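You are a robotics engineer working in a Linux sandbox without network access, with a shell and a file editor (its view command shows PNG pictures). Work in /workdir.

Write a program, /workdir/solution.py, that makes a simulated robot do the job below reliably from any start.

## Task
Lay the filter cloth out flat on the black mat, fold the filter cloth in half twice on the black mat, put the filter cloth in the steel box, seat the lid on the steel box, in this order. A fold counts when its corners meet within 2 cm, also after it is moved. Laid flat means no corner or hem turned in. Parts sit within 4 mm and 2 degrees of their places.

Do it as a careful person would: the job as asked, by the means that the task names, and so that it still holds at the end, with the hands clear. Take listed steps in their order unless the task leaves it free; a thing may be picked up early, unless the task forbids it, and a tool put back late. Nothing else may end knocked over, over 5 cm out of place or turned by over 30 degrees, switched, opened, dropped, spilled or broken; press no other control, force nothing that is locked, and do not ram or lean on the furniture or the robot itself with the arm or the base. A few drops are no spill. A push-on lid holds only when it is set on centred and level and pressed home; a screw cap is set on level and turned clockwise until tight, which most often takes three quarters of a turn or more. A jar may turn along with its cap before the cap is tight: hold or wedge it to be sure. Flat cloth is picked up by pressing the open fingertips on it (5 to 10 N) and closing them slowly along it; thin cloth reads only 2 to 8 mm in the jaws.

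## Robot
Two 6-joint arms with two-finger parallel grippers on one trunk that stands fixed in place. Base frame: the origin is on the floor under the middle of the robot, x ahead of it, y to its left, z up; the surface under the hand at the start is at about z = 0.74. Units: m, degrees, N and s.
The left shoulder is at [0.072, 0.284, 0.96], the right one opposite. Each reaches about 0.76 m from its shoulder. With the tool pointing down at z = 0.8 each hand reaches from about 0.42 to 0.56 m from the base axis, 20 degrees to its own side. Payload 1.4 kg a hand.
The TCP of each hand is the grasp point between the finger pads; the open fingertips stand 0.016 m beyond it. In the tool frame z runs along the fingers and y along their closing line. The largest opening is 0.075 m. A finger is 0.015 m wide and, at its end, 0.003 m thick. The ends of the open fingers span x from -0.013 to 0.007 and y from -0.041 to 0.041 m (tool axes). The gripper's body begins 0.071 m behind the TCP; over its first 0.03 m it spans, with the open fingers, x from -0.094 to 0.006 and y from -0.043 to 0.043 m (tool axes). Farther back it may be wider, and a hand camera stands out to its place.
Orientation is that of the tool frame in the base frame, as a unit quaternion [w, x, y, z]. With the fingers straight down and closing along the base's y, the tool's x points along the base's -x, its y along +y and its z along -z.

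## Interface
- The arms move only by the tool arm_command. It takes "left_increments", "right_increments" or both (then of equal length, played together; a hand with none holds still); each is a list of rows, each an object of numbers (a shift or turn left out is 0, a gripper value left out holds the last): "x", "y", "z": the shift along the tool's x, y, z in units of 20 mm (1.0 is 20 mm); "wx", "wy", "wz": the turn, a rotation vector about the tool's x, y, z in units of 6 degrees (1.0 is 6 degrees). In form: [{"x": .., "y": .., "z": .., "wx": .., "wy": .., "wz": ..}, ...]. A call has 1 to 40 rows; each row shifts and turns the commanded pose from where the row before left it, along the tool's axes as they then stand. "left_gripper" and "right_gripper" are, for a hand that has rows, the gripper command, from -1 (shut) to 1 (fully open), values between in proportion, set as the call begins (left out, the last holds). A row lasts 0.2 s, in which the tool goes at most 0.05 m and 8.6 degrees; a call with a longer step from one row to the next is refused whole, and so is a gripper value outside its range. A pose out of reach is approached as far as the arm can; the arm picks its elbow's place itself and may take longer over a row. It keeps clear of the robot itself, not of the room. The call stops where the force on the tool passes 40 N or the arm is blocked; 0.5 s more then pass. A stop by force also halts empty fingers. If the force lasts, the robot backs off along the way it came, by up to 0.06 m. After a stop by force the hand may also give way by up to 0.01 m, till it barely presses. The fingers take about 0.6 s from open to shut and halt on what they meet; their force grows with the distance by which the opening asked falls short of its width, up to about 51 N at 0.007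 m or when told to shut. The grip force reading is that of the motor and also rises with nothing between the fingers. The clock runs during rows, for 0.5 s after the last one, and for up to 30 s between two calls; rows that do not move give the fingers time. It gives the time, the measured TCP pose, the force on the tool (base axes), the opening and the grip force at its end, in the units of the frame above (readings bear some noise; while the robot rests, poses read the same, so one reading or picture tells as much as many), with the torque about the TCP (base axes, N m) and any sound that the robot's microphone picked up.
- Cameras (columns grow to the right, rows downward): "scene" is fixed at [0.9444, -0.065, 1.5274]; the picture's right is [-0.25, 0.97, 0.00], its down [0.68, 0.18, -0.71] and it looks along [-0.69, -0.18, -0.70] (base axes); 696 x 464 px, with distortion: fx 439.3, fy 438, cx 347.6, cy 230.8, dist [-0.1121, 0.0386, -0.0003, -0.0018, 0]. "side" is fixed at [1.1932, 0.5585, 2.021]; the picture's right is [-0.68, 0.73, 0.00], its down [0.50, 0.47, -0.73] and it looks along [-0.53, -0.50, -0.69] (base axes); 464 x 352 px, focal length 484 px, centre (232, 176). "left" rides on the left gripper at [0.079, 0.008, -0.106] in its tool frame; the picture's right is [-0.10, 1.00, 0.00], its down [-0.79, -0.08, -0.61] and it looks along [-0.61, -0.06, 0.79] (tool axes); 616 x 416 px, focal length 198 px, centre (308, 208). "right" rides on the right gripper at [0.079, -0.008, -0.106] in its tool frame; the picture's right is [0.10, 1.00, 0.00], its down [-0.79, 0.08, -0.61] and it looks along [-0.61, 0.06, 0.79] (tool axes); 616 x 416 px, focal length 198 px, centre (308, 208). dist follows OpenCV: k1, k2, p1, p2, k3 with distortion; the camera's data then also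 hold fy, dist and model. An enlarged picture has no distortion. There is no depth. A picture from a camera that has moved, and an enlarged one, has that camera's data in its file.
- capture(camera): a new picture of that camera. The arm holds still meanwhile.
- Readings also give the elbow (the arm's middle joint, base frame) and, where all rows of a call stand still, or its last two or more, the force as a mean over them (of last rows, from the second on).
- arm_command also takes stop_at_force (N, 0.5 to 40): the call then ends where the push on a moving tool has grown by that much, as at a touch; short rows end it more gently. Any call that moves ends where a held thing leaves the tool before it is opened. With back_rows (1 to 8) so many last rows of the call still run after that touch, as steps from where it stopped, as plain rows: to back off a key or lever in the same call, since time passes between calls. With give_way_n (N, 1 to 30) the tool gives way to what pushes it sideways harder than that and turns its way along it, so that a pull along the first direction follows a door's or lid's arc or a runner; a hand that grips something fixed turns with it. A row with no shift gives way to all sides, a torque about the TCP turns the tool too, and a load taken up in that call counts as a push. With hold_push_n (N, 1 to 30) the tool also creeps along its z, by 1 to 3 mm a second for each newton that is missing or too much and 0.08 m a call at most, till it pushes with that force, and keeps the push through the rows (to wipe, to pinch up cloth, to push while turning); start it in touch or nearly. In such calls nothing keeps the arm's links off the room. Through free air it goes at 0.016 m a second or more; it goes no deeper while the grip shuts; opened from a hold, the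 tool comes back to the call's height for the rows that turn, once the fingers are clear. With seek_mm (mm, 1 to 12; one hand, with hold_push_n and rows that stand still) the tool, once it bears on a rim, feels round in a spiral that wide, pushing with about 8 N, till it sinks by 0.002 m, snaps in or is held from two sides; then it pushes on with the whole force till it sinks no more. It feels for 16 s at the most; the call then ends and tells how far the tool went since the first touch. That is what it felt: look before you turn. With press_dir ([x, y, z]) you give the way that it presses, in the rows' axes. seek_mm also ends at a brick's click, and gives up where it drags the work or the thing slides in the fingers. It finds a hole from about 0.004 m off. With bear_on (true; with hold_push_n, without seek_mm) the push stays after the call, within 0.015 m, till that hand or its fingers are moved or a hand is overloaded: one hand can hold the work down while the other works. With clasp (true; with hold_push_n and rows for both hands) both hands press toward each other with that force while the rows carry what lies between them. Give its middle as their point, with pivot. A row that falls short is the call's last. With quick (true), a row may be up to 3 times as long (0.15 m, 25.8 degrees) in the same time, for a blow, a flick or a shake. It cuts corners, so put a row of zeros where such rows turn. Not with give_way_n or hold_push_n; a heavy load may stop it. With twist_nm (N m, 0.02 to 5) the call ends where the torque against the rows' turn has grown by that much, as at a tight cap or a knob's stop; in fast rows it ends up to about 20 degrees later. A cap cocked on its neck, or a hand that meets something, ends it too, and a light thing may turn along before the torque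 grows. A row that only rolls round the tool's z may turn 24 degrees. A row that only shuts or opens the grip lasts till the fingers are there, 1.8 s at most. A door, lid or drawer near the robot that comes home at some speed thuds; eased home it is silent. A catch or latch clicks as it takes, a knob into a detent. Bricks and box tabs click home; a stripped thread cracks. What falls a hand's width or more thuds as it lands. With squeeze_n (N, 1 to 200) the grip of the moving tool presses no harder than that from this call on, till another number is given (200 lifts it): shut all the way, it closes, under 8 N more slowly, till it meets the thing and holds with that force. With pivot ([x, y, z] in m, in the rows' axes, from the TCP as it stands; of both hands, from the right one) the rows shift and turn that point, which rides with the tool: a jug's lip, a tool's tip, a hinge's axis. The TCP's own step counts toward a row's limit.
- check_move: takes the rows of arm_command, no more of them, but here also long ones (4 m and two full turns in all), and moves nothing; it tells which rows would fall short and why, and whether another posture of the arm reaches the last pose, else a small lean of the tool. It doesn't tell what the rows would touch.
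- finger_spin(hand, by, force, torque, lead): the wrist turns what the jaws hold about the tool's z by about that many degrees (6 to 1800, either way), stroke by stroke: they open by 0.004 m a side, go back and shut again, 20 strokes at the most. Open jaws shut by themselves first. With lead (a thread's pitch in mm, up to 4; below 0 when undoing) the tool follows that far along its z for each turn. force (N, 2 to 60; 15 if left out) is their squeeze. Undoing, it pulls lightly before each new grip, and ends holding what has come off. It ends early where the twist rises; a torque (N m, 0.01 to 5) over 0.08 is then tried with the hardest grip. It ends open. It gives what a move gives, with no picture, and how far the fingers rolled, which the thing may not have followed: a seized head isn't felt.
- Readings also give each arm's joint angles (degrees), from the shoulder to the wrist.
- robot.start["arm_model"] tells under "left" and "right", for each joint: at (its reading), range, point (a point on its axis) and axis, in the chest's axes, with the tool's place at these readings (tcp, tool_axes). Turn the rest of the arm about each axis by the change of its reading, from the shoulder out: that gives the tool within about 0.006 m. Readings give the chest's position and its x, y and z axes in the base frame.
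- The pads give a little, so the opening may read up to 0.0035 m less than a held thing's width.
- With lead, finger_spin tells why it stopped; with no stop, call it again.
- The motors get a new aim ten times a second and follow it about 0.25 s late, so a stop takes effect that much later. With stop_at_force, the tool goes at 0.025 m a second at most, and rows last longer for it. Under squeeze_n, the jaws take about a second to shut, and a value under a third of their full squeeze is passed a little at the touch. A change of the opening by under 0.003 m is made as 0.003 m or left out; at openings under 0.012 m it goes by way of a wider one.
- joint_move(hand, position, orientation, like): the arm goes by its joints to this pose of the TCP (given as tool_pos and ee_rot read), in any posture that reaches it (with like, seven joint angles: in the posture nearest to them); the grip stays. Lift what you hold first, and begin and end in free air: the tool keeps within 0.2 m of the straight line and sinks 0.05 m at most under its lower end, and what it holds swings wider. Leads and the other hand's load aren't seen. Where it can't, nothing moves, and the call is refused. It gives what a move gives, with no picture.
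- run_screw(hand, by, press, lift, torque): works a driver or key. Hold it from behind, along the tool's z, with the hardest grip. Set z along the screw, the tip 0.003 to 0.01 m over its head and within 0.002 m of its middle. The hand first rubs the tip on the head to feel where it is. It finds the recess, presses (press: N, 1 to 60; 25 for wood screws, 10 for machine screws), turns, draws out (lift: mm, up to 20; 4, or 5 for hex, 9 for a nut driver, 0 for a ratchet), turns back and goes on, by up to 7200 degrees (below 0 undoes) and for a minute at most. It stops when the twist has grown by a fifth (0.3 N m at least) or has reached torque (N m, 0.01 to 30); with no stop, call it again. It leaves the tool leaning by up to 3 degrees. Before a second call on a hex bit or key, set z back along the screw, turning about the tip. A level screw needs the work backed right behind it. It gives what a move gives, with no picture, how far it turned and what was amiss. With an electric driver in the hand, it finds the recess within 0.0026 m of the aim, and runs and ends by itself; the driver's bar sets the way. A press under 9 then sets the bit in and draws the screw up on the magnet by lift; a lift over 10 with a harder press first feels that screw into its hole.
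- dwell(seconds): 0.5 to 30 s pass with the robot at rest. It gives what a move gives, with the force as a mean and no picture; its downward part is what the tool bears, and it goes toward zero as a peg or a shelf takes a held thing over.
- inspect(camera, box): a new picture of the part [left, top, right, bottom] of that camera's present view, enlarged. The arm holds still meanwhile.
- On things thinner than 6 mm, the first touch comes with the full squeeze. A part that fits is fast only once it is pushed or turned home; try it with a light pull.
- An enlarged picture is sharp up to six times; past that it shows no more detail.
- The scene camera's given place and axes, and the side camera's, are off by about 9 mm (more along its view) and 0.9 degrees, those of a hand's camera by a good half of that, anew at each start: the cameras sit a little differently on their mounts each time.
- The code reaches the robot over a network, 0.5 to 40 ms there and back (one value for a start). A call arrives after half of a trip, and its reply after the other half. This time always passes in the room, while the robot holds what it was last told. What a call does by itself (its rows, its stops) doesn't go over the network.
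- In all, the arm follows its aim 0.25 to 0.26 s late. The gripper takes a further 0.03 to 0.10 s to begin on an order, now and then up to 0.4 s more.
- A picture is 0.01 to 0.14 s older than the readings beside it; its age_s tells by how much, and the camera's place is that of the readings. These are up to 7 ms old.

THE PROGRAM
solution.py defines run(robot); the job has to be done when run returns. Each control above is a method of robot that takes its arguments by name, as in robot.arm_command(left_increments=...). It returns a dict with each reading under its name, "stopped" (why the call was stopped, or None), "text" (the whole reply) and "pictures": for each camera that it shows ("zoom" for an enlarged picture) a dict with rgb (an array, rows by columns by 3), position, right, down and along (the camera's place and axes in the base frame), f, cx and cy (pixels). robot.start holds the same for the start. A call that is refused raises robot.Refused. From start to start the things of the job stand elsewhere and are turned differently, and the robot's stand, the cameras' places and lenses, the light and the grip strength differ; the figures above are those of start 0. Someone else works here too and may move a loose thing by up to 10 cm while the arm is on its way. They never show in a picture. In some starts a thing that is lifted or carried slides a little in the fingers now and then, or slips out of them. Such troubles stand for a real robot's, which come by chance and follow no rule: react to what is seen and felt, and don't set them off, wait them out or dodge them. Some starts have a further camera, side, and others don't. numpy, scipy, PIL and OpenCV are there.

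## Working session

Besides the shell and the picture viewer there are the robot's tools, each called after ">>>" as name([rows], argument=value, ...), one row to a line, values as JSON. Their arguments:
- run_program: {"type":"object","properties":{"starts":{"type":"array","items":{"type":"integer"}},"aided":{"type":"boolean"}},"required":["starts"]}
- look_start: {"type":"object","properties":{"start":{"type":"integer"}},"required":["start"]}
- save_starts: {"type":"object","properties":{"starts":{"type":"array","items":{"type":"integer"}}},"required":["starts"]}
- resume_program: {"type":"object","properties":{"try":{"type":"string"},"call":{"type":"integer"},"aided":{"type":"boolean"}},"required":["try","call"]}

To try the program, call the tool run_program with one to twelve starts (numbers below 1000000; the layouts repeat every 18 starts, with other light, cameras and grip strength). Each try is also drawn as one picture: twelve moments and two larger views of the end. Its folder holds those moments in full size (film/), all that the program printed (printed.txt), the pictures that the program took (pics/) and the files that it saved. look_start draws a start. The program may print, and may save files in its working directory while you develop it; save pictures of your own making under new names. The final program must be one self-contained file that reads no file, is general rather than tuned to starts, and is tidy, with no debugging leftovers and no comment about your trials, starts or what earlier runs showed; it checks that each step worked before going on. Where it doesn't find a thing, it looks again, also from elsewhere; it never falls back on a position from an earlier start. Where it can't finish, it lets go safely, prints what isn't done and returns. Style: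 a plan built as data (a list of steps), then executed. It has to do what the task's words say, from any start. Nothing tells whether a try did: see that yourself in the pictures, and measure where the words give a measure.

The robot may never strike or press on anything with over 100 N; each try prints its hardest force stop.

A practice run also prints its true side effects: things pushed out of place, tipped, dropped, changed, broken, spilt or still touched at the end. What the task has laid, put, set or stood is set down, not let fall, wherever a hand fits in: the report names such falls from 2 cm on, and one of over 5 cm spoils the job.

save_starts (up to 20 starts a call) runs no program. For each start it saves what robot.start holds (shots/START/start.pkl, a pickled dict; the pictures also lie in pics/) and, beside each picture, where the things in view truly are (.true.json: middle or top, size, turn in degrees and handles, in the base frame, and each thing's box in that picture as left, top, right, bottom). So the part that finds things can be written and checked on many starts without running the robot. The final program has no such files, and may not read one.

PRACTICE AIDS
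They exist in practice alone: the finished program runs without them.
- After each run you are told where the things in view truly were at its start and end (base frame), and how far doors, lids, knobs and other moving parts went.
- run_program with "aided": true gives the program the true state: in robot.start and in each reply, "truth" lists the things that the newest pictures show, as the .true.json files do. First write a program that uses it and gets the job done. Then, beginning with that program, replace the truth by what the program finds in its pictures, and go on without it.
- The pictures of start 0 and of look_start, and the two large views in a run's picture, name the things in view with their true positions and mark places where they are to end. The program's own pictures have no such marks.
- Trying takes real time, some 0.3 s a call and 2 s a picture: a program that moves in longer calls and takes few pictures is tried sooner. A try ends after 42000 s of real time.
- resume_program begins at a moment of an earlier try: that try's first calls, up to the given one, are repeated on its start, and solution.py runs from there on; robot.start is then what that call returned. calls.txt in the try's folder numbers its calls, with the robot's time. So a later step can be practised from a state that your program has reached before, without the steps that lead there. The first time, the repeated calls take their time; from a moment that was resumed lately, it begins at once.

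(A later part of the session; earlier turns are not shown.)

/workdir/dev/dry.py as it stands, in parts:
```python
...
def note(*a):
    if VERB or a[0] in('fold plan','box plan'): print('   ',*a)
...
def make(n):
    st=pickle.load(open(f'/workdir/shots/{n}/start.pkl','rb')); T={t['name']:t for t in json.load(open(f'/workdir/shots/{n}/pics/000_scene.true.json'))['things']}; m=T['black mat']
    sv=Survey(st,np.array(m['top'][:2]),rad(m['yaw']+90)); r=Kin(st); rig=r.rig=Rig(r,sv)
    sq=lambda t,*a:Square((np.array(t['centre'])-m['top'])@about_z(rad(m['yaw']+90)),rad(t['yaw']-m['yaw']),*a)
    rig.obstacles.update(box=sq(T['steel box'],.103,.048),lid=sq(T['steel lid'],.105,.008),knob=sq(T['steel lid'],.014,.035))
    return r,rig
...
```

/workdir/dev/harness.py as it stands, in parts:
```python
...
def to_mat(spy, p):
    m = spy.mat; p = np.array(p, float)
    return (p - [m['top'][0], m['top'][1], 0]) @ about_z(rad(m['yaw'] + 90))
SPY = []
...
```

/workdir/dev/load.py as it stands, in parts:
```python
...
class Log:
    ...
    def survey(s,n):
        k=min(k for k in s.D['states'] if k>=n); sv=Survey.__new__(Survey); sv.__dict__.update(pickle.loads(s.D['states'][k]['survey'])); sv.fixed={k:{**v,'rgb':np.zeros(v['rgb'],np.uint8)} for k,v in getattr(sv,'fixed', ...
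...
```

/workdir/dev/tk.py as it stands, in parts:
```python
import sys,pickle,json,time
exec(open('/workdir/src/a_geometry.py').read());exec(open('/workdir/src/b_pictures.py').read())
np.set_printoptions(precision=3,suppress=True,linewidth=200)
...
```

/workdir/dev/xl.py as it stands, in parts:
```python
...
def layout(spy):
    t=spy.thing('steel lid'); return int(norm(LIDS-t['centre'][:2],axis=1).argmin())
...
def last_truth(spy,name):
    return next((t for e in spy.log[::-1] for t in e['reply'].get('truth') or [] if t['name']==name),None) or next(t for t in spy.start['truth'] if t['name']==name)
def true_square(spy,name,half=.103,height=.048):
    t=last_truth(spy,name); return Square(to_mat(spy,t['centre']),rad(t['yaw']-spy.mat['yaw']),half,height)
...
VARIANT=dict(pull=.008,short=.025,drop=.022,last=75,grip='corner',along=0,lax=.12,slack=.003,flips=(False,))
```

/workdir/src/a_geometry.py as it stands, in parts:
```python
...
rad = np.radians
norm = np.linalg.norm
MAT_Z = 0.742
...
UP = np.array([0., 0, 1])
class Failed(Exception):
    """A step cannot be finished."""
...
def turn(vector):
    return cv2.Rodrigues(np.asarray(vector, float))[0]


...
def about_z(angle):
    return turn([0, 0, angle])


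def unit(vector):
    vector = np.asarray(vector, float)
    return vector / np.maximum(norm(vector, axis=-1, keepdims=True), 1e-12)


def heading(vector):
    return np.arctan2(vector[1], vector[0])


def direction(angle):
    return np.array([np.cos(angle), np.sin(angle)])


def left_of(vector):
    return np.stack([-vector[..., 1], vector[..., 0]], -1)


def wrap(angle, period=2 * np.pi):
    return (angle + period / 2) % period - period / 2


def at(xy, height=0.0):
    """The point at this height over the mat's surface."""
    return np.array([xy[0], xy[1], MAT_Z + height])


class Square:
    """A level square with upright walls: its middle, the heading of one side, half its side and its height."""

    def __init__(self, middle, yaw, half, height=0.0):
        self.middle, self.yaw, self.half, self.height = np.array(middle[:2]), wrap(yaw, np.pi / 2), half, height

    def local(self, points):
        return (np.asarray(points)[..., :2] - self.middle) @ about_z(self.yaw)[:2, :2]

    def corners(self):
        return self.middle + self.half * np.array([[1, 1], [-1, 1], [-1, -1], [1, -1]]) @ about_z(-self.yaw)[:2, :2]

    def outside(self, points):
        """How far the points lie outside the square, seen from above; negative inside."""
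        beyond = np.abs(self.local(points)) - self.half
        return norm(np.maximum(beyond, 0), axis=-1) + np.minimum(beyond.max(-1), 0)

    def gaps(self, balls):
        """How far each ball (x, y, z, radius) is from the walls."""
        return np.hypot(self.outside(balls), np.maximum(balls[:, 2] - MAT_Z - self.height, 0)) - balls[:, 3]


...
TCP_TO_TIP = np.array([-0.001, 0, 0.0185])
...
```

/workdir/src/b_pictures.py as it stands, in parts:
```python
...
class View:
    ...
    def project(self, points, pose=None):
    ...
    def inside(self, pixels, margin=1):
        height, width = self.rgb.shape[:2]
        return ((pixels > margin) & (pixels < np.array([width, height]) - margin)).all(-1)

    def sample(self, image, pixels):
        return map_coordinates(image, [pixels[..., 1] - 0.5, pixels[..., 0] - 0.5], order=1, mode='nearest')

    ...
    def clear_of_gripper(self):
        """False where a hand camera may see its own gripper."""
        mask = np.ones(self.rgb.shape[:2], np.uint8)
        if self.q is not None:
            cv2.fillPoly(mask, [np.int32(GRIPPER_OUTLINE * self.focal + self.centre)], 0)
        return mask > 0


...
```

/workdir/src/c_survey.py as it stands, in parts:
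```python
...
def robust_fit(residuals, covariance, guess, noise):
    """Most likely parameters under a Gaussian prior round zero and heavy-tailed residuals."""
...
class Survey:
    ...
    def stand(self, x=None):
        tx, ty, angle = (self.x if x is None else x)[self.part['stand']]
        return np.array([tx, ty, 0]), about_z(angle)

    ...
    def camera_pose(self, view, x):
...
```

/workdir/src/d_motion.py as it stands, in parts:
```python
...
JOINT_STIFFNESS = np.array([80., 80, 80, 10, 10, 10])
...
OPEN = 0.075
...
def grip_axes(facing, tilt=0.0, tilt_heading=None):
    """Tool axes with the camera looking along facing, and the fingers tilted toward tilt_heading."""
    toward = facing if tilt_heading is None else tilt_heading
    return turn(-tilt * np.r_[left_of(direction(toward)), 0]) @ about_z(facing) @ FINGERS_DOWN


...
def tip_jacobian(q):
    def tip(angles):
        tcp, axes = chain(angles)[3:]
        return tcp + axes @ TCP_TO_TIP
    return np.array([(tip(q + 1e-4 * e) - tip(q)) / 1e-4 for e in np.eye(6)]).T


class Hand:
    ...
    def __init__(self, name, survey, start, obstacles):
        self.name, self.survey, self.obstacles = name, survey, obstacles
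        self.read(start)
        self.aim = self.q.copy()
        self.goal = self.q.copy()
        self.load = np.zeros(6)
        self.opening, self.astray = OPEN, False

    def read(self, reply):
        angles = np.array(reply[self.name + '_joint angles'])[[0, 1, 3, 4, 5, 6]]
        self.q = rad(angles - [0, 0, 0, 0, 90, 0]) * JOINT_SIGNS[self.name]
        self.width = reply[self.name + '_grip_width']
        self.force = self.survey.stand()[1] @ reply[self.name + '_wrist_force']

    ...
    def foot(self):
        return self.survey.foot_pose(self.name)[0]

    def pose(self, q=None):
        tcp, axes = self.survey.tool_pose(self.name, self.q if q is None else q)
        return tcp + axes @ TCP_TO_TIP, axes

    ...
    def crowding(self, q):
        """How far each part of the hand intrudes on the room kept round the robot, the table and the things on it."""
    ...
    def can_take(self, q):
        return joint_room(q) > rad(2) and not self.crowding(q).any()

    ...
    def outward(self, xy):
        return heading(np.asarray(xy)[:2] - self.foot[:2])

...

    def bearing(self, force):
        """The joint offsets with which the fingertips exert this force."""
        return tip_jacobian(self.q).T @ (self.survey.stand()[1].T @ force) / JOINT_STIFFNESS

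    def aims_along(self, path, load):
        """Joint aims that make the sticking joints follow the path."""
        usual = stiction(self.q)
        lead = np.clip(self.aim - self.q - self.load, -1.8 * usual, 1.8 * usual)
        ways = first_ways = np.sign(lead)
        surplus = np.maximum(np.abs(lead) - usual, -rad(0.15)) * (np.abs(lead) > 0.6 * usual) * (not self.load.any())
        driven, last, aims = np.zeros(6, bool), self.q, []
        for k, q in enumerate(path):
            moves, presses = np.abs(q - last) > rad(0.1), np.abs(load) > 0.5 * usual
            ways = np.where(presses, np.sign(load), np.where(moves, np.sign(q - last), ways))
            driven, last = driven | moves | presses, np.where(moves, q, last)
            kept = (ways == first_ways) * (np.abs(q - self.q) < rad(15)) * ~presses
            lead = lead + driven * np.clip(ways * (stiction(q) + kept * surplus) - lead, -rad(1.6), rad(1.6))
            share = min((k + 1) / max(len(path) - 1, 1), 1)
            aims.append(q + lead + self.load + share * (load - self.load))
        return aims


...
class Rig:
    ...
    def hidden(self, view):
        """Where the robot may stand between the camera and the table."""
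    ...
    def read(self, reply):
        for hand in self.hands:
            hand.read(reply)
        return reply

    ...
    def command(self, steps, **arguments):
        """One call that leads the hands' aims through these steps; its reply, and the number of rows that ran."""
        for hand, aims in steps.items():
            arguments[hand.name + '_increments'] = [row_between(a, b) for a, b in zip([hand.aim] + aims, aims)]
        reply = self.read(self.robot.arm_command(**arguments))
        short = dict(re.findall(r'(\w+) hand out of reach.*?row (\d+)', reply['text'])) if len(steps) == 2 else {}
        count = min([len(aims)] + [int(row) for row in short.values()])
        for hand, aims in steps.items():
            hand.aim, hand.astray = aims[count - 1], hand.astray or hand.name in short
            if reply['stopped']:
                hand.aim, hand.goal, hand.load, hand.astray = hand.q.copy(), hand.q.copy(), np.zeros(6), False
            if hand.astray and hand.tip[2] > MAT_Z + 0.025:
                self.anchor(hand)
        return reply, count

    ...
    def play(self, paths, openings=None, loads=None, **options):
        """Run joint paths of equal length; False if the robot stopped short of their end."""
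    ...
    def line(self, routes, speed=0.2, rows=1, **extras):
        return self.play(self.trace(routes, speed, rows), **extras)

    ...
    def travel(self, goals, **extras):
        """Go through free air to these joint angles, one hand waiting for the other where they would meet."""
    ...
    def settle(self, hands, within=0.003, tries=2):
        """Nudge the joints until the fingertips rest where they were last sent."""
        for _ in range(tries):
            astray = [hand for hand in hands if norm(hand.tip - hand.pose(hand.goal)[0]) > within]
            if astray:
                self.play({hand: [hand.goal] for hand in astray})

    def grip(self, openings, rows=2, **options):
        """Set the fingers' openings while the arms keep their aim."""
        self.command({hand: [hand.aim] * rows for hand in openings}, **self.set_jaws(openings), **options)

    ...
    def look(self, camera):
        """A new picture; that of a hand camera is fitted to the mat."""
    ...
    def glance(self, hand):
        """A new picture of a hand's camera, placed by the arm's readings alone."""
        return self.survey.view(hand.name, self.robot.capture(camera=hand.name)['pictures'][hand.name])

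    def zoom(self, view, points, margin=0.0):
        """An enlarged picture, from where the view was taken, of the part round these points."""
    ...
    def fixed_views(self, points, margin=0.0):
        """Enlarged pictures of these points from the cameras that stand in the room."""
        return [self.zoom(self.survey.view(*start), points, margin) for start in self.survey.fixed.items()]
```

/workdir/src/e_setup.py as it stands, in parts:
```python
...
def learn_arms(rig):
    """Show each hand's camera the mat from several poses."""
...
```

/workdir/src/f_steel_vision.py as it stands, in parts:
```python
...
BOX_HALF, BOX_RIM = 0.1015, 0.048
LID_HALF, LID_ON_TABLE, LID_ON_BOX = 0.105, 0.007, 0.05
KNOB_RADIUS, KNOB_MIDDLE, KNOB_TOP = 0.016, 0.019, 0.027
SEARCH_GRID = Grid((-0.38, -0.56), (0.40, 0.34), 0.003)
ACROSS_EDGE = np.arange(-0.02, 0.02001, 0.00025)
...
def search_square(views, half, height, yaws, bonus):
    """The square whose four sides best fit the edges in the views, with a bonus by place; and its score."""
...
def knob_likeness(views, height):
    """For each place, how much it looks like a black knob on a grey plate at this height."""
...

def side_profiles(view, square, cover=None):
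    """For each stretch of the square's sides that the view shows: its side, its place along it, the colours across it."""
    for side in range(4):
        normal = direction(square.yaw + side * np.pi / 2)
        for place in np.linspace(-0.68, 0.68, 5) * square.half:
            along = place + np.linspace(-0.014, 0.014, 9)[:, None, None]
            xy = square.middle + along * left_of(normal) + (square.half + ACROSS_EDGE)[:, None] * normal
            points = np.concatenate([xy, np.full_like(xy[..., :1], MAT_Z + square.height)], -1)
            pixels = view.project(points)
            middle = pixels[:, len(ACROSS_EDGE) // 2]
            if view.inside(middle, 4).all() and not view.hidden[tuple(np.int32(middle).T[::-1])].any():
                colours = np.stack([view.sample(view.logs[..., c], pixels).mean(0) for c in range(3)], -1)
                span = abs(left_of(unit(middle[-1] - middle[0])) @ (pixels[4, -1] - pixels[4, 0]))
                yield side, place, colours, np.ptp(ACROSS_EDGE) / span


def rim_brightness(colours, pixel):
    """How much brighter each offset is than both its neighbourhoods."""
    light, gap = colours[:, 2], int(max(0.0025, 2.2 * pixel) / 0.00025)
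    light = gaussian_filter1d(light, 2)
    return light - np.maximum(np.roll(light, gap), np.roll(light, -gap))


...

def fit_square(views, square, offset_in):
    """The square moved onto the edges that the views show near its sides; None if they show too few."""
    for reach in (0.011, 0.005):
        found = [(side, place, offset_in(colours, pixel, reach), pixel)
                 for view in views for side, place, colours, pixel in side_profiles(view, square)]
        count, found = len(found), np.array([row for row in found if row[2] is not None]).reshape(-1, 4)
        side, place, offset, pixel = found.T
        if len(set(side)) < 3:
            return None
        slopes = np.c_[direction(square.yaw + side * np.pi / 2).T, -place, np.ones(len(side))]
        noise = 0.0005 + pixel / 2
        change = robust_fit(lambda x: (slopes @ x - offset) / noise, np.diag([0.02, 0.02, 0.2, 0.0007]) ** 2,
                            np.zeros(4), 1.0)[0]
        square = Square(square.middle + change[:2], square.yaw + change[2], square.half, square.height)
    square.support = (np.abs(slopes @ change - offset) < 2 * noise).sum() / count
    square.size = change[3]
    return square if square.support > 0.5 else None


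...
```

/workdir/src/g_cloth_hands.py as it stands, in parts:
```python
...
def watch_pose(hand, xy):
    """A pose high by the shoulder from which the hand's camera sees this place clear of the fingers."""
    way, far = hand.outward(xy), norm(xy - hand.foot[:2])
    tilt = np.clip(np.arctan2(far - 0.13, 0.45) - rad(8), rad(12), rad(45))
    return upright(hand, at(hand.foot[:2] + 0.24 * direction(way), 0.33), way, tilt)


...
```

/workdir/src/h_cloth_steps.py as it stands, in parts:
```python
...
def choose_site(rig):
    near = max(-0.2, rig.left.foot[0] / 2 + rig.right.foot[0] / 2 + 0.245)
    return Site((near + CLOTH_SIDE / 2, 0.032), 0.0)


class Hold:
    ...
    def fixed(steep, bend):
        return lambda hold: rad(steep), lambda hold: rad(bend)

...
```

View /workdir/dev/t.png

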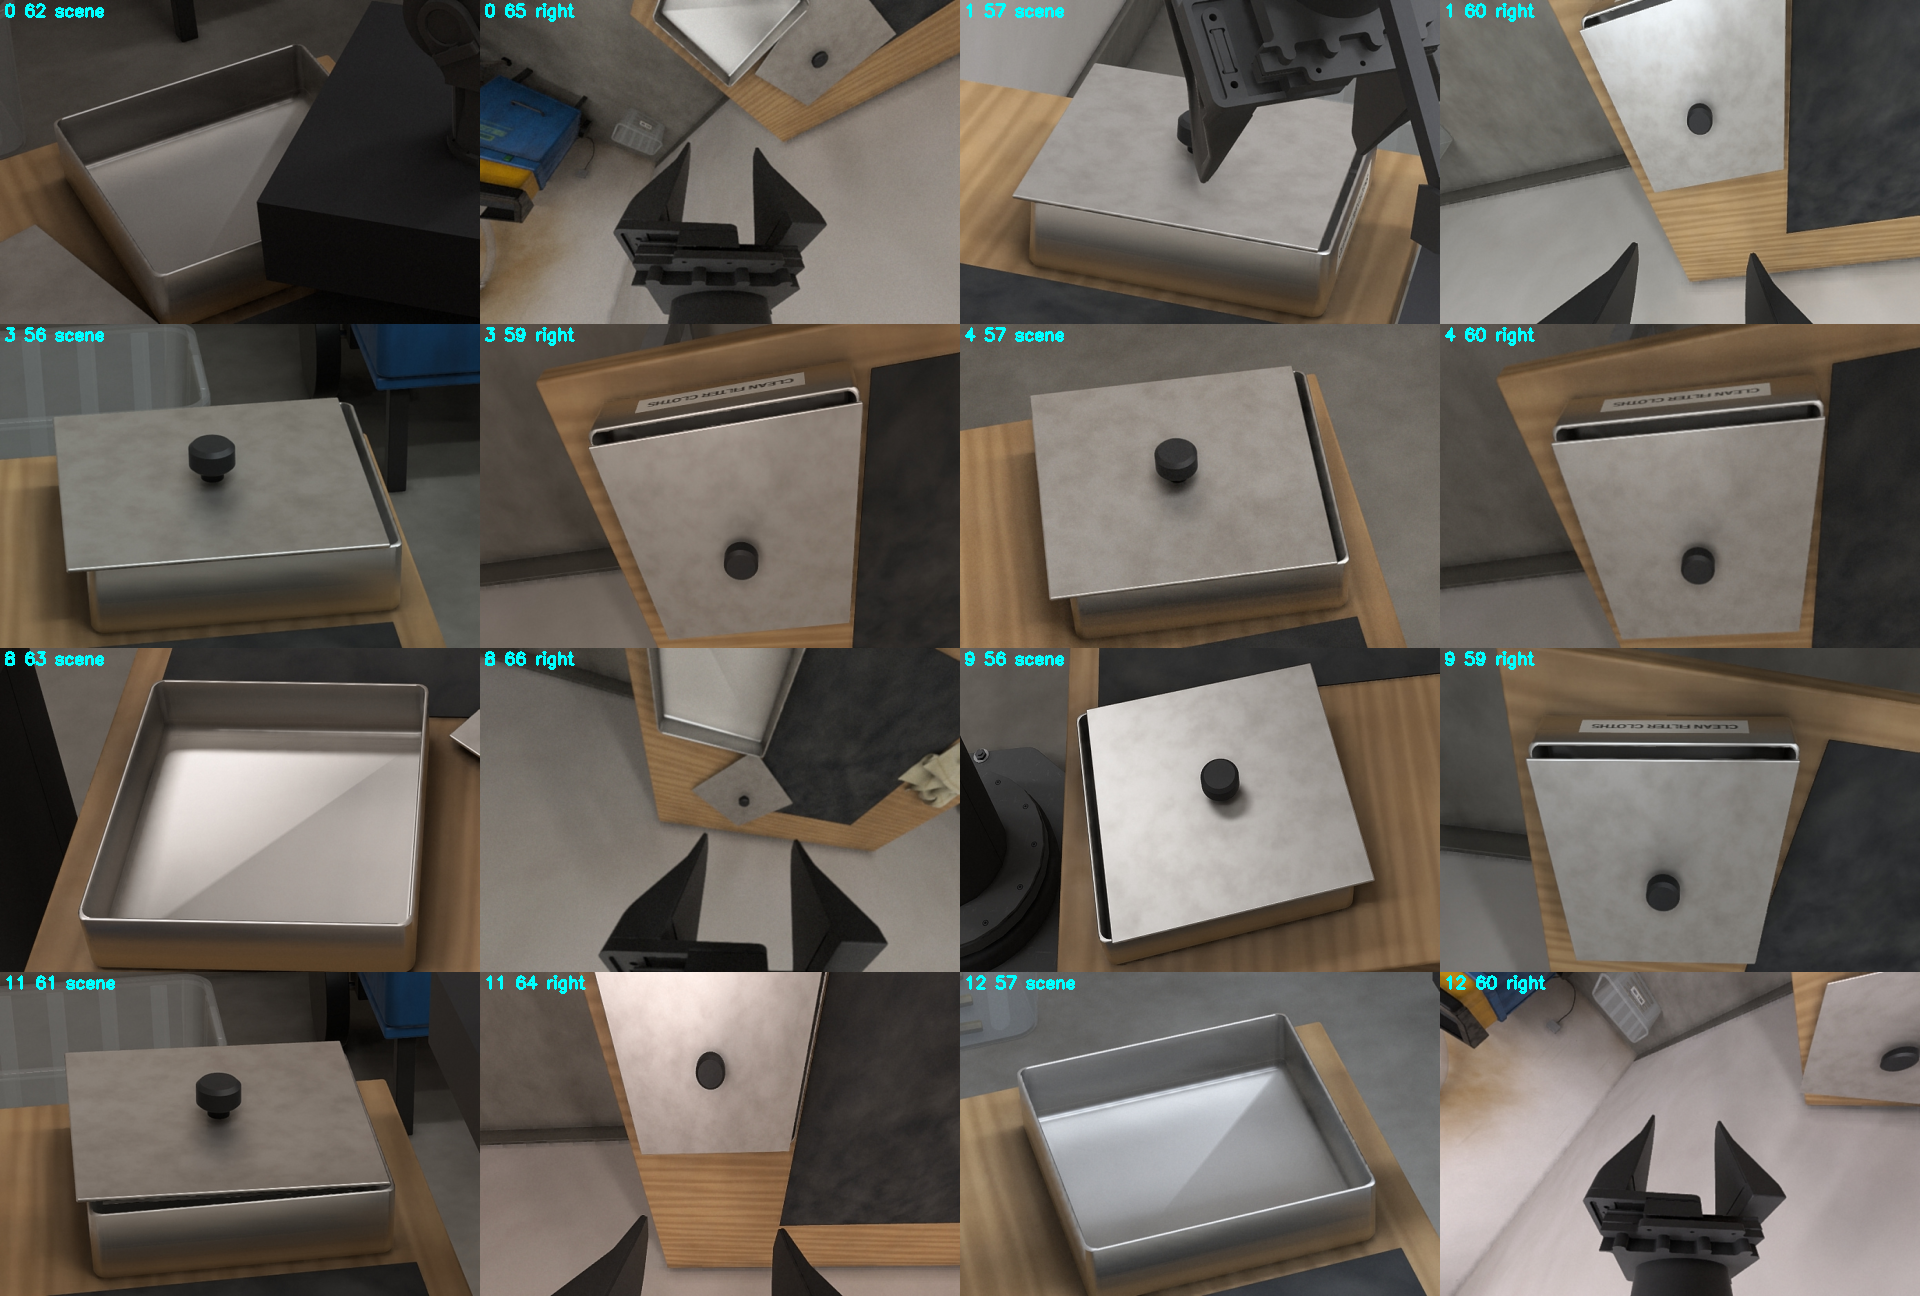

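```bash
cd /workdir && python3 - <<'P'
import re
def sub(f,a,b,n=1):
    s=open(f).read(); assert s.count(a)>=1,(f,a); assert n!=1 or s.count(a)==1,(f,a,s.count(a)); open(f,'w').write(s.replace(a,b))
sub('src/a_geometry.py','''    """A level square with upright walls: its middle, the heading of one side, half its side and its height."""

    def __init__(self, middle, yaw, half, height=0.0):
        self.middle, self.yaw, self.half, self.height = np.array(middle[:2]), wrap(yaw, np.pi / 2), half, height
''','''    """A square block: its middle, the heading of one side, half its side, and the height and slope of its top."""

    def __init__(self, middle, yaw, half, height=0.0, slope=(0.0, 0.0)):
        self.middle, self.yaw, self.half, self.height = np.array(middle[:2]), wrap(yaw, np.pi / 2), half, height
        self.slope = np.array(slope)

    def top(self, xy):
        """The points of its top's plane over these places."""
        return np.concatenate([xy, MAT_Z + self.height + (xy - self.middle) @ self.slope[:, None]], -1)
''')
f='src/d_motion.py'
sub(f,'''        self.load = np.zeros(6)
        self.opening, self.astray = OPEN, False
''','''        self.load, self.support, self.burden = np.zeros(6), np.zeros(6), 0.0
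        self.opening, self.astray = OPEN, False
''')
sub(f,'''    def bearing(self, force):
        """The joint offsets with which the fingertips exert this force."""
        return tip_jacobian(self.q).T @ (self.survey.stand()[1].T @ force) / JOINT_STIFFNESS
''','''    def bearing(self, force, q=None):
        """The joint offsets with which the fingertips exert this force."""
        return tip_jacobian(self.q if q is None else q).T @ (self.survey.stand()[1].T @ force) / JOINT_STIFFNESS
''')
sub(f,'''        """Joint aims that make the sticking joints follow the path."""''','''        """Joint aims that make the sticking joints follow the path, bear the hand's burden and end with this load."""''')
sub(f,'self.aim - self.q - self.load, -1.8','self.aim - self.q - self.load - self.support, -1.8')
sub(f,'''            aims.append(q + lead + self.load + share * (load - self.load))
''','''            self.support = self.bearing(self.burden * UP, q) if self.burden else np.zeros(6)
            aims.append(q + lead + self.support + self.load + share * (load - self.load))
''')
sub(f,'''                hand.aim, hand.goal, hand.load, hand.astray = hand.q.copy(), hand.q.copy(), np.zeros(6), False
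''','''                hand.aim, hand.goal, hand.astray = hand.q.copy(), hand.q.copy(), False
                hand.load, hand.support = np.zeros(6), np.zeros(6)
''')
sub(f,'''        return [self.zoom(self.survey.view(*start), points, margin) for start in self.survey.fixed.items()]
''','''        return [self.zoom(self.survey.view(*start), points, margin) for start in self.survey.fixed.items()]

    def close_views(self, hands, points, margin):
        """Enlarged pictures of these points from the cameras in the room and those of these hands."""
        return self.fixed_views(points, margin) + [self.zoom(self.look(hand.name), points, margin) for hand in hands]
''')
f='src/f_steel_vision.py'
s=open(f).read()
i=s.index('def side_profiles'); j=s.index('def rim_brightness'); k=s.index('def fit_square')
s=s[:i]+'''def side_profiles(view, square):
    """For each stretch of the square's sides that the view shows: its side and middle, the colours across it,
    the width of a pixel there, and how far outward it would seem to lie for each metre that it lay higher."""
    for side in range(4):
        normal = direction(square.yaw + side * np.pi / 2)
        for place in np.linspace(-0.68, 0.68, 5) * square.half:
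            along = place + np.linspace(-0.014, 0.014, 9)[:, None, None]
            points = square.top(square.middle + along * left_of(normal) + (square.half + ACROSS_EDGE)[:, None] * normal)
            pixels, spot = view.project(points), points[4, len(ACROSS_EDGE) // 2]
            middle = pixels[:, len(ACROSS_EDGE) // 2]
            if view.inside(middle, 4).all() and not view.hidden[tuple(np.int32(middle).T[::-1])].any():
                colours = np.stack([view.sample(view.logs[..., c], pixels).mean(0) for c in range(3)], -1)
                span = abs(left_of(unit(middle[-1] - middle[0])) @ (pixels[4, -1] - pixels[4, 0]))
                ray = spot - view.place
                yield side, spot[:2], colours, np.ptp(ACROSS_EDGE) / span, ray[:2] @ normal / -ray[2]


'''+s[j:k]+'''def fit_square(views, square, offset_in, play=0.0005):
    """The square moved onto the edges that the views show near its sides, its top free by so much; else None."""
    freedom = np.diag([0.02, 0.02, 0.2, 0.0007, play, 4 * play, 4 * play]) ** 2
    for reach in (0.011, 0.005):
        found = [(side, *(spot - square.middle), offset_in(colours, pixel, reach), pixel, shift)
                 for view in views for side, spot, colours, pixel, shift in side_profiles(view, square)]
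        count, found = len(found), np.array([row for row in found if row[3] is not None]).reshape(-1, 6)
        side, x, y, offset, pixel, shift = found.T
        if len(set(side % 2)) < 2 or len(found) < 6:
            return None
        normal, noise = direction(square.yaw + side * np.pi / 2), 0.0005 + pixel / 2
        slopes = np.c_[normal.T, x * normal[1] - y * normal[0], np.ones(len(side)), shift, shift * x, shift * y]
        change = robust_fit(lambda trial: (slopes @ trial - offset) / noise, freedom, np.zeros(7), 1.0)[0]
        square = Square(square.middle + change[:2], square.yaw + change[2], square.half, square.height + change[4],
                        square.slope + change[5:])
    fits = np.abs(slopes @ change - offset) < 2 * noise
    square.sides = np.bincount(np.int32(side[fits]), minlength=4)
    square.support = fits.sum() / count
    return square if fits.sum() > 0.5 * count else None


def fit_lid(views, lid):
    return fit_square(views, lid, plate_offset, 0.006)


def fit_box(views, box):
    return fit_square(views, Square(box.middle, box.yaw, BOX_HALF, BOX_RIM), rim_offset)


def find_lid(views):
    """The lid, and whether its sides are seen; where it lies askew, only its knob tells its place."""
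    heights = np.linspace(LID_ON_TABLE, LID_ON_BOX, 4)
    maps = np.array([knob_likeness(views, height) for height in heights])
    level, *cell = np.unravel_index(maps.argmax(), maps.shape)
    note('knob', maps.max((1, 2)))
    if maps.max() < 0.35:
        return None, False
    square, _ = search_square(views, LID_HALF, heights[level], rad(np.arange(0, 90, 3)), 2 * maps[level])
    square = fit_lid(views, square) if norm(square.middle - SEARCH_GRID.place(cell)) < 0.02 else None
    return square or Square(SEARCH_GRID.place(cell), 0.0, LID_HALF, heights[level]), square is not None


def find_box(views, lid):
    """The open box, which does not stand where the lid lies."""
    taken = np.float32(lid.outside(SEARCH_GRID.xy) < 0) if lid else 0
    square, score = search_square(views, BOX_HALF, BOX_RIM, rad(np.arange(-45, 45, 3)), -2 * taken)
    note('box score', float(score))
    return fit_box(views, square) if score > 2.6 else None


def hide(views, lid):
    """Mark in the views what the lid covers."""
    for view in views:
        outline = view.project(lid.top(Square(lid.middle, lid.yaw, lid.half + 0.005).corners()))
        view.hidden = cv2.fillConvexPoly(np.uint8(view.hidden), np.int32(outline), 1) > 0
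    return views
'''
open(f,'w').write(s)
P
cat > src/j_lid.py <<'P'


# ---------------------------------------------------------------- the lid

LID_WEIGHT = 4.0
KNOB_BITE = 0.012
KNOB_WIDTHS = (0.024, 0.036)
CARRY_HEIGHT = LID_ON_BOX + 0.028


def overhead_pose(hand, square):
    """A pose from which the hand's camera looks down on all four sides of the square."""
    way = hand.outward(square.middle)
    facing = way + wrap(square.yaw - way, np.pi / 2)
    return hand.reach(at(square.middle - 0.01 * direction(facing), square.height + 0.23), grip_axes(facing, rad(-8)))


def knob_joints(hand, lid, axes, back=0.0, rise=0.0):
    return hand.joints(at(lid.middle, lid.height + KNOB_MIDDLE + rise) + (KNOB_BITE - back) * axes[:, 2], axes)


def knob_axes(hand, lid, goal):
    """The most upright axes with which the hand holds the knob both here and at the goal."""
    turned = about_z(wrap(goal.yaw - lid.yaw, np.pi / 2))
    for tilt in rad(np.arange(0, 51, 2)):
        for swing in rad([0, 15, -15]):
            axes = grip_axes(hand.outward(lid.middle) + swing, tilt)
            if all(hand.can_take(knob_joints(hand, place, held, rise=rise)) for place, held in
                   ((lid, axes), (goal, turned @ axes)) for rise in (0.012, CARRY_HEIGHT - place.height)):
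                return axes
    raise Failed('the lid is out of reach')


class Carried:
    """The lid in a hand, as it was last seen."""

    def __init__(self, hand, lid):
        tip, axes = hand.pose()
        level = turn(np.r_[left_of(lid.slope), 0])
        self.hand, self.lid = hand, lid
        self.offset, self.axes = level @ (tip - at(lid.middle, lid.height)), level @ axes

    def joints(self, xy, height, yaw):
        turned = about_z(wrap(yaw - self.lid.yaw, np.pi / 2))
        return self.hand.joints(at(xy, height) + turned @ self.offset, turned @ self.axes)

    def expected(self):
        """Where the lid is now, if it has not slid."""
        tip, axes = self.hand.pose()
        turned = axes @ self.axes.T
        middle = tip - turned @ self.offset
        return Square(middle, self.lid.yaw + heading(turned[:, 0]), LID_HALF, middle[2] - MAT_Z, -turned[:2, 2])

    def move(self, rig, stops, speed, **extras):
        if not rig.line({self.hand: [self.joints(*stop) for stop in stops]}, speed, **extras):
            raise Failed('the lid met something')
        if not KNOB_WIDTHS[0] < self.hand.width < KNOB_WIDTHS[1]:
            raise Failed('the lid is not in the hand')

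    def seen(self, rig):
        """The lid as pictures now show it in the hand, and those pictures."""
        lid = self.expected()
        views = rig.close_views([rig.left], [at(lid.middle, lid.height - 0.02)], 0.15)
        seen = fit_lid(views, lid)
        stage_lid('carried', lid, seen)
        return Carried(self.hand, seen or lid), views


def take_lid(job, goal):
    """Grip the knob and lift the lid clear of the box's rim."""
    rig, hand, lid = job.rig, job.rig.right, job.lid
    rig.obstacles.pop('knob', None)
    rig.obstacles.pop('lid', None)
    axes = knob_axes(hand, lid, goal)
    note('knob tilt', round(np.degrees(np.arccos(-axes[2, 2]))))
    rig.travel({hand: knob_joints(hand, lid, axes, 0.05, 0.03), rig.left: watch_pose(rig.left, goal.middle)},
               openings={hand: 0.065})
    if job.lid_level:
        lid = fit_lid(rig.close_views([rig.left], [at(lid.middle, lid.height)], 0.15) + [rig.glance(hand)], lid)
        stage_lid('before grip', job.lid, lid)
        if lid is None:
            raise Failed('the lid is no longer where it was')
    rig.line({hand: [knob_joints(hand, lid, axes, 0.03, 0.003), knob_joints(hand, lid, axes)]}, speed=0.08)
    rig.settle([hand], 0.002)
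    rig.grip({hand: 0.0}, rows=4, squeeze_n=200)
    closing = unit(axes[:2, 1])
    middle = lid.middle + ((hand.tip[:2] - lid.middle) @ closing) * closing
    carried = Carried(hand, Square(middle, lid.yaw, LID_HALF, lid.height))
    carried.move(rig, [(middle, lid.height + 0.002, lid.yaw)], 0.05)
    hand.burden = LID_WEIGHT
    carried.move(rig, [(middle, lid.height + 0.015, lid.yaw), (middle, CARRY_HEIGHT, lid.yaw)], 0.1)
    return carried


def leave_knob(rig):
    hand = rig.right
    hand.burden = 0.0
    rig.play({hand: [hand.q]})
    rig.grip({hand: 0.06}, rows=3)
    tip, axes = hand.pose()
    rig.line({hand: [hand.reach(tip - 0.035 * axes[:, 2] + 0.03 * UP, axes, hand.q)]}, speed=0.12)


def seat_lid(job):
    """Set the lid down a little short of its place, and draw it on until its lip drops in."""
    rig, hand, box = job.rig, job.rig.right, job.box
    carried = take_lid(job, Square(box.middle, box.yaw, LID_HALF, LID_ON_BOX))
    halfway = (carried.lid.middle + box.middle) / 2
    carried.move(rig, [(halfway, CARRY_HEIGHT, box.yaw), (box.middle, CARRY_HEIGHT, box.yaw)], 0.15)
    carried, views = carried.seen(rig)
    box = fit_box(hide(views, carried.lid), box)
    stage_box('under lid', box)
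    box = job.box = true_square(SPY[0], 'steel box', BOX_HALF, BOX_RIM) if box is None else box
    onward = direction(box.yaw - np.pi / 4)
    aim = box.middle - VARIANT['shy'] * onward
    carried.move(rig, [(aim, LID_ON_BOX + 0.013, box.yaw)], 0.05, rows=3)
    rig.settle([hand], 0.0012, 3)
    stage_lid('above', carried.expected(), None, aim)
    carried.move(rig, [(aim, LID_ON_BOX + 0.002, box.yaw)], 0.02)
    stage_lid('down', carried.expected(), None, aim)
    hand.burden = 0.0
    rig.play({hand: [hand.q] * 2}, squeeze_n=10)
    stage_lid('unloaded', carried.expected(), None, aim)
    start = hand.q.copy()
    for force in VARIANT['forces']:
        rig.play({hand: [start] * 3}, loads={hand: hand.bearing(np.r_[force * onward, 0])})
        stage_lid(f'drawn {force}', carried.expected(), None, aim)
        if (hand.tip - hand.pose(start)[0])[:2] @ onward > 2 * VARIANT['shy']:
            break
    leave_knob(rig)
P
cat >> dev/xl.py <<'P'
VARIANT.update(shy=.004,forces=(1,2,3,4))
def fresh_truth(name):
    spy=SPY[0]
    for cam in (None,'scene','left','right'):
        if cam: spy.inspect(camera=cam,box=[0,0,24,16]) if False else spy.capture(camera=cam)
        k=0
        for e in spy.log[::-1]:
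            if e['name'] not in('capture','inspect'): break
            t=next((t for t in e['reply'].get('truth') or [] if t['name']==name),None)
            if t: return t
    return last_truth(spy,name)
def dq(s,T): return 'None' if s is None else f'{((s.middle-T.middle)*1e3).round(1)} {np.degrees(wrap(s.yaw-T.yaw,np.pi/2)):.1f}d z{(s.height-T.height)*1e3:.1f} sl{np.degrees(s.slope).round(1)}'+(f' {s.sides} {s.support:.2f}' if hasattr(s,'sides') else '')
def true_lid():
    spy=SPY[0]; t=fresh_truth('steel lid'); s=Square(to_mat(spy,t['centre']),rad(t['yaw']-spy.mat['yaw']),.105,t['centre'][2]-.801+.05); s.t=t; return s
def stage_lid(tag,a,b=None,aim=None):
    spy=SPY[0]
    if not spy.truth: return note('  ',tag,a.middle,None if b is None else dq(b,a))
    T=true_lid(); B=true_square(spy,'steel box'); B.height=.05
    note('  ',tag,'| true-box',dq(T,B).split(' sl')[0],'tilt',T.t['tilt'],'| thought',dq(a,T),*(['| aim',aim-B.middle,'box',B.middle] if aim is not None else ['| seen',dq(b,T)]))
def stage_box(tag,b):
    if SPY[0].truth: note('  ',tag,dq(b,true_square(SPY[0],'steel box')))
P
cat > dev/x10.py <<'P'
class Job: pass
def experiment(spy,rig,resumed):
    n=layout(spy); job=Job(); job.rig=rig; learn_arms(rig); place=np.array([0.05,-.3])
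    k=0; fresh=True
    while spy.t<150:
        VARIANT.update([dict(shy=.004,forces=(1,2,3,4)),dict(shy=0,forces=()),dict(shy=.004,forces=(2.5,4))][(n+k)%3]); k+=1; note('#### try',k,VARIANT['shy'],VARIANT['forces'])
        if fresh:
            rig.travel({h:watch_pose(h,place) for h in rig.hands}); V=rig.close_views(rig.hands,[at(place)],.28)
            job.lid,job.lid_level=find_lid(V); job.box=find_box(V,job.lid); stage_lid('found',true_lid(),job.lid); stage_box('found box',job.box)
        if job.lid is None or norm(job.lid.middle-true_lid().middle)>.02: note('VISION LID FAIL'); job.lid=true_lid()
        T=true_square(spy,'steel box',BOX_HALF,BOX_RIM)
        if job.box is None or norm(job.box.middle-T.middle)>.02: note('VISION BOX FAIL'); job.box=T
        rig.obstacles['box']=job.box
        try: seat_lid(job)
        except Failed as e:
            note('FAILED',e); fresh=True
            if rig.right.opening==0: leave_knob(rig)
            continue
        fresh=False; L=Square(job.box.middle,job.box.yaw,LID_HALF,LID_ON_BOX)
        rig.travel({rig.right:overhead_pose(rig.right,L)}); V=rig.close_views(rig.hands,[at(L.middle,L.height)],.14)
        job.lid,job.lid_level=find_lid(V); stage_lid('END',L,job.lid)
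P
python3 - <<'P'
import sys; sys.argv=['x']
exec(open('/workdir/dev/dry.py').read())
class Job: pass
for n in range(0,18):
    r,rig=make(n); L=rig.obstacles.pop('lid'); rig.obstacles.pop('knob'); B=rig.obstacles['box']; L.height=.007
    h=rig.right
    try: A=knob_axes(h,L,Square(B.middle,B.yaw,LID_HALF,LID_ON_BOX)); t=round(np.degrees(np.arccos(-A[2,2])))
    except Failed: t=None
    q=overhead_pose(h,Square(B.middle,B.yaw,LID_HALF,LID_ON_BOX)); site=choose_site(rig)
    print(n,L.middle,round(np.degrees(L.yaw)),'r',round(norm(L.middle-h.foot[:2]),3),'tilt',t,'hover',None if t is None else h.crowding(knob_joints(h,L,A,.05,.03)).max(),'over',np.degrees(q).round(),h.pose(q)[1][:,2],'gap box',B.outside(L.corners()).min().round(3),'gap site',Square((site.middle[0],.025),0,.159).outside(np.linspace(L.corners(),np.roll(L.corners(),1,0),9)).min().round(3))
P
```

```text
0 [ 0.161 -0.249] 13 r 0.399 tilt 0 hover 0.0 over [-107.  -16.  104.   82.    5.  -28.] [ 0.16  -0.102 -0.982] gap box 0.054 gap site 0.018
1 [ 0.229 -0.318] 4 r 0.605 tilt 30 hover 0.0 over [-14.   3.  87.  82.  -3.  15.] [ 0.12  -0.082 -0.989] gap box 0.114 gap site 0.081
2 [ 0.153 -0.333] -16 r 0.631 tilt 36 hover 0.0 over [-11.  21.  64.  82.  -2.  12.] [ 0.199 -0.08  -0.977] gap box 0.02 gap site 0.069
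3 [ 0.175 -0.282] -28 r 0.647 tilt 40 hover 0.0 over [-11.  21.  64.  82.  -2.  12.] [ 0.199 -0.08  -0.977] gap box 0.03 gap site 0.015
4 [ 0.176 -0.273] 3 r 0.647 tilt 40 hover 0.0 over [-11.  21.  64.  82.  -2.  12.] [ 0.199 -0.08  -0.977] gap box 0.074 gap site 0.037
5 [ 0.167 -0.328] -9 r 0.589 tilt 28 hover 0.0 over [-5. 11. 78. 82. -1.  6.] [ 0.157 -0.034 -0.987] gap box 0.044 gap site 0.074
6 [ 0.188 -0.261] -14 r 0.562 tilt 22 hover 0.0 over [ 2.  0. 90. 82.  0. -2.] [ 0.141  0.013 -0.99 ] gap box 0.058 gap site -0.0
7 [ 0.193 -0.32 ] -13 r 0.563 tilt 22 hover 0.0 over [ 2.  0. 90. 82.  0. -2.] [ 0.139  0.013 -0.99 ] gap box 0.064 gap site 0.06
8 [ 0.198 -0.281] -42 r 0.62 tilt 34 hover 0.0 over [ 2. 10. 79. 82.  0. -2.] [ 0.158  0.012 -0.987] gap box 0.047 gap site 0.035
9 [ 0.2   -0.241] 22 r 0.676 tilt 48 hover 0.0 over [ 2. 20. 67. 82.  0. -2.] [ 0.202  0.012 -0.979] gap box 0.068 gap site 0.027
10 [ 0.209 -0.284] 14 r 0.581 tilt 26 hover 0.0 over [ 2.  0. 90. 82.  0. -2.] [ 0.139  0.013 -0.99 ] gap box 0.079 gap site 0.045
11 [ 0.151 -0.234] 12 r 0.523 tilt 12 hover 0.0 over [-6.  1. 89. 82. -1.  6.] [ 0.136 -0.036 -0.99 ] gap box 0.065 gap site -0.012
12 [ 0.187 -0.335] -13 r 0.609 tilt 32 hover 0.0 over [-5. 11. 78. 82. -1.  6.] [ 0.156 -0.034 -0.987] gap box 0.058 gap site 0.075
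13 [ 0.163 -0.282] -8 r 0.583 tilt 26 hover 0.0 over [-5. 11. 78. 82. -1.  6.] [ 0.156 -0.034 -0.987] gap box 0.041 gap site 0.029
14 [ 0.178 -0.325] -4 r 0.556 tilt 20 hover 0.0 over [-14.   3.  87.  82.  -3.  15.] [ 0.122 -0.082 -0.989] gap box 0.063 gap site 0.079
15 [ 0.164 -0.32 ] -5 r 0.591 tilt 28 hover 0.0 over [-12.  13.  76.  82.  -3.  13.] [ 0.149 -0.078 -0.986] gap box 0.047 gap site 0.072
16 [ 0.156 -0.293] -13 r 0.629 tilt 36 hover 0.0 over [-11.  21.  64.  82.  -2.  12.] [ 0.198 -0.08  -0.977] gap box 0.027 gap site 0.033
17 [ 0.162 -0.284] 14 r 0.584 tilt 26 hover 0.0 over [ 2. 10. 78. 82.  0. -2.] [ 0.158  0.012 -0.987] gap box 0.032 gap site 0.046
```

```bash
cd /workdir && python3 - <<'P'
s=open('src/j_lid.py').read()
i=s.index("    way = hand.outward(square.middle)"); j=s.index("def knob_joints")
s=s[:i]+'''    way = hand.outward(square.middle)
    facing = way + np.pi / 2 + wrap(square.yaw - way, np.pi / 2)
    axes = grip_axes(facing, rad(20), facing - rad(120))
    camera = at(square.middle - 0.04 * direction(facing), square.height + 0.33)
    return hand.reach(camera + axes @ (TCP_TO_TIP - hand.survey.mount[hand.name][0]), axes)


'''+s[j:]
open('src/j_lid.py','w').write(s)
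P
python3 - <<'P'
import sys; sys.argv=['x']
exec(open('/workdir/dev/dry.py').read())
for n in (0,1,2,6,9,12):
    r,rig=make(n); B=rig.obstacles['box']; h=rig.right; L=Square(B.middle,B.yaw,LID_HALF,LID_ON_BOX)
    q=overhead_pose(h,L); v=rig.survey.view('right',r.start['pictures']['right']); v.q=q; v.place,v.axes=rig.survey.camera_pose(v,rig.survey.x)
    P=v.project(L.top(L.corners())); print(n,np.degrees(q).round(),v.place,P.round().tolist(),[bool(v.clear_of_gripper()[int(np.clip(p[1],0,415)),int(p[0])]) for p in P])
P
python3 dev/build.py dev/x10.py
```

```text
0 [-79.  -3. 105.  76. -20.  34.] [-0.14  -0.317  1.122] [[412.0, 216.0], [476.0, 65.0], [308.0, 51.0], [294.0, 189.0]] [False, True, True, False]
1 [  1. -10. 113.  60. -10.  90.] [-0.1   -0.357  1.122] [[294.0, 189.0], [412.0, 216.0], [476.0, 65.0], [308.0, 51.0]] [False, False, True, True]
2 [  1.  12.  91.  60. -10.  91.] [-0.1   -0.357  1.122] [[295.0, 189.0], [412.0, 216.0], [477.0, 64.0], [308.0, 50.0]] [False, False, True, True]
6 [ 23.  -4. 107.  65. -16.  69.] [-0.1   -0.357  1.122] [[294.0, 189.0], [411.0, 216.0], [476.0, 65.0], [308.0, 50.0]] [False, False, True, True]
9 [ 17.  16.  84.  66. -14.  75.] [-0.1   -0.357  1.122] [[294.0, 189.0], [412.0, 216.0], [476.0, 65.0], [308.0, 50.0]] [False, False, True, True]
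12 [ 11.   2. 101.  61. -13.  81.] [-0.1   -0.357  1.122] [[294.0, 189.0], [411.0, 217.0], [476.0, 65.0], [308.0, 51.0]] [False, False, True, True]
```

```bash
cd /workdir && sed -i 's/camera = at(square.middle - 0.04 \* direction(facing), square.height + 0.33)/camera = at(square.middle, square.height + 0.39)/' src/j_lid.py && python3 - <<'P'
import sys; sys.argv=['x']
exec(open('/workdir/dev/dry.py').read())
for n in (0,1,2,6,9,12):
    r,rig=make(n); B=rig.obstacles['box']; h=rig.right; L=Square(B.middle,B.yaw,LID_HALF,LID_ON_BOX)
    q=overhead_pose(h,L); v=rig.survey.view('right',r.start['pictures']['right']); v.q=q; v.place,v.axes=rig.survey.camera_pose(v,rig.survey.x)
    P=v.project(L.top(L.corners())); print(n,np.degrees(q).round(),v.place,P.round().tolist(),[bool(v.clear_of_gripper()[int(np.clip(p[1],0,415)),int(p[0])]) for p in P])
P
python3 dev/build.py dev/x10.py
```

```text
0 [-73.  -2.  91.  82. -21.  32.] [-0.118 -0.308  1.171] [[433.0, 175.0], [526.0, 7.0], [346.0, -5.0], [320.0, 145.0]] [True, True, True, True]
1 [ 10.  -7.  96.  75. -13.  81.] [-0.1   -0.317  1.182] [[306.0, 162.0], [414.0, 183.0], [471.0, 38.0], [322.0, 29.0]] [True, True, True, True]
2 [  7.  15.  73.  76. -12.  84.] [-0.1   -0.317  1.182] [[306.0, 161.0], [414.0, 183.0], [472.0, 38.0], [322.0, 29.0]] [True, True, True, True]
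6 [ 30.   2.  87.  81. -17.  61.] [-0.1   -0.317  1.182] [[306.0, 162.0], [414.0, 183.0], [471.0, 38.0], [322.0, 29.0]] [True, True, True, True]
9 [ 23.  22.  63.  82. -16.  69.] [-0.102 -0.318  1.181] [[308.0, 161.0], [416.0, 184.0], [476.0, 38.0], [325.0, 28.0]] [True, True, True, True]
12 [ 18.   7.  82.  77. -15.  74.] [-0.1   -0.317  1.182] [[306.0, 162.0], [414.0, 183.0], [471.0, 39.0], [322.0, 29.0]] [True, True, True, True]
```

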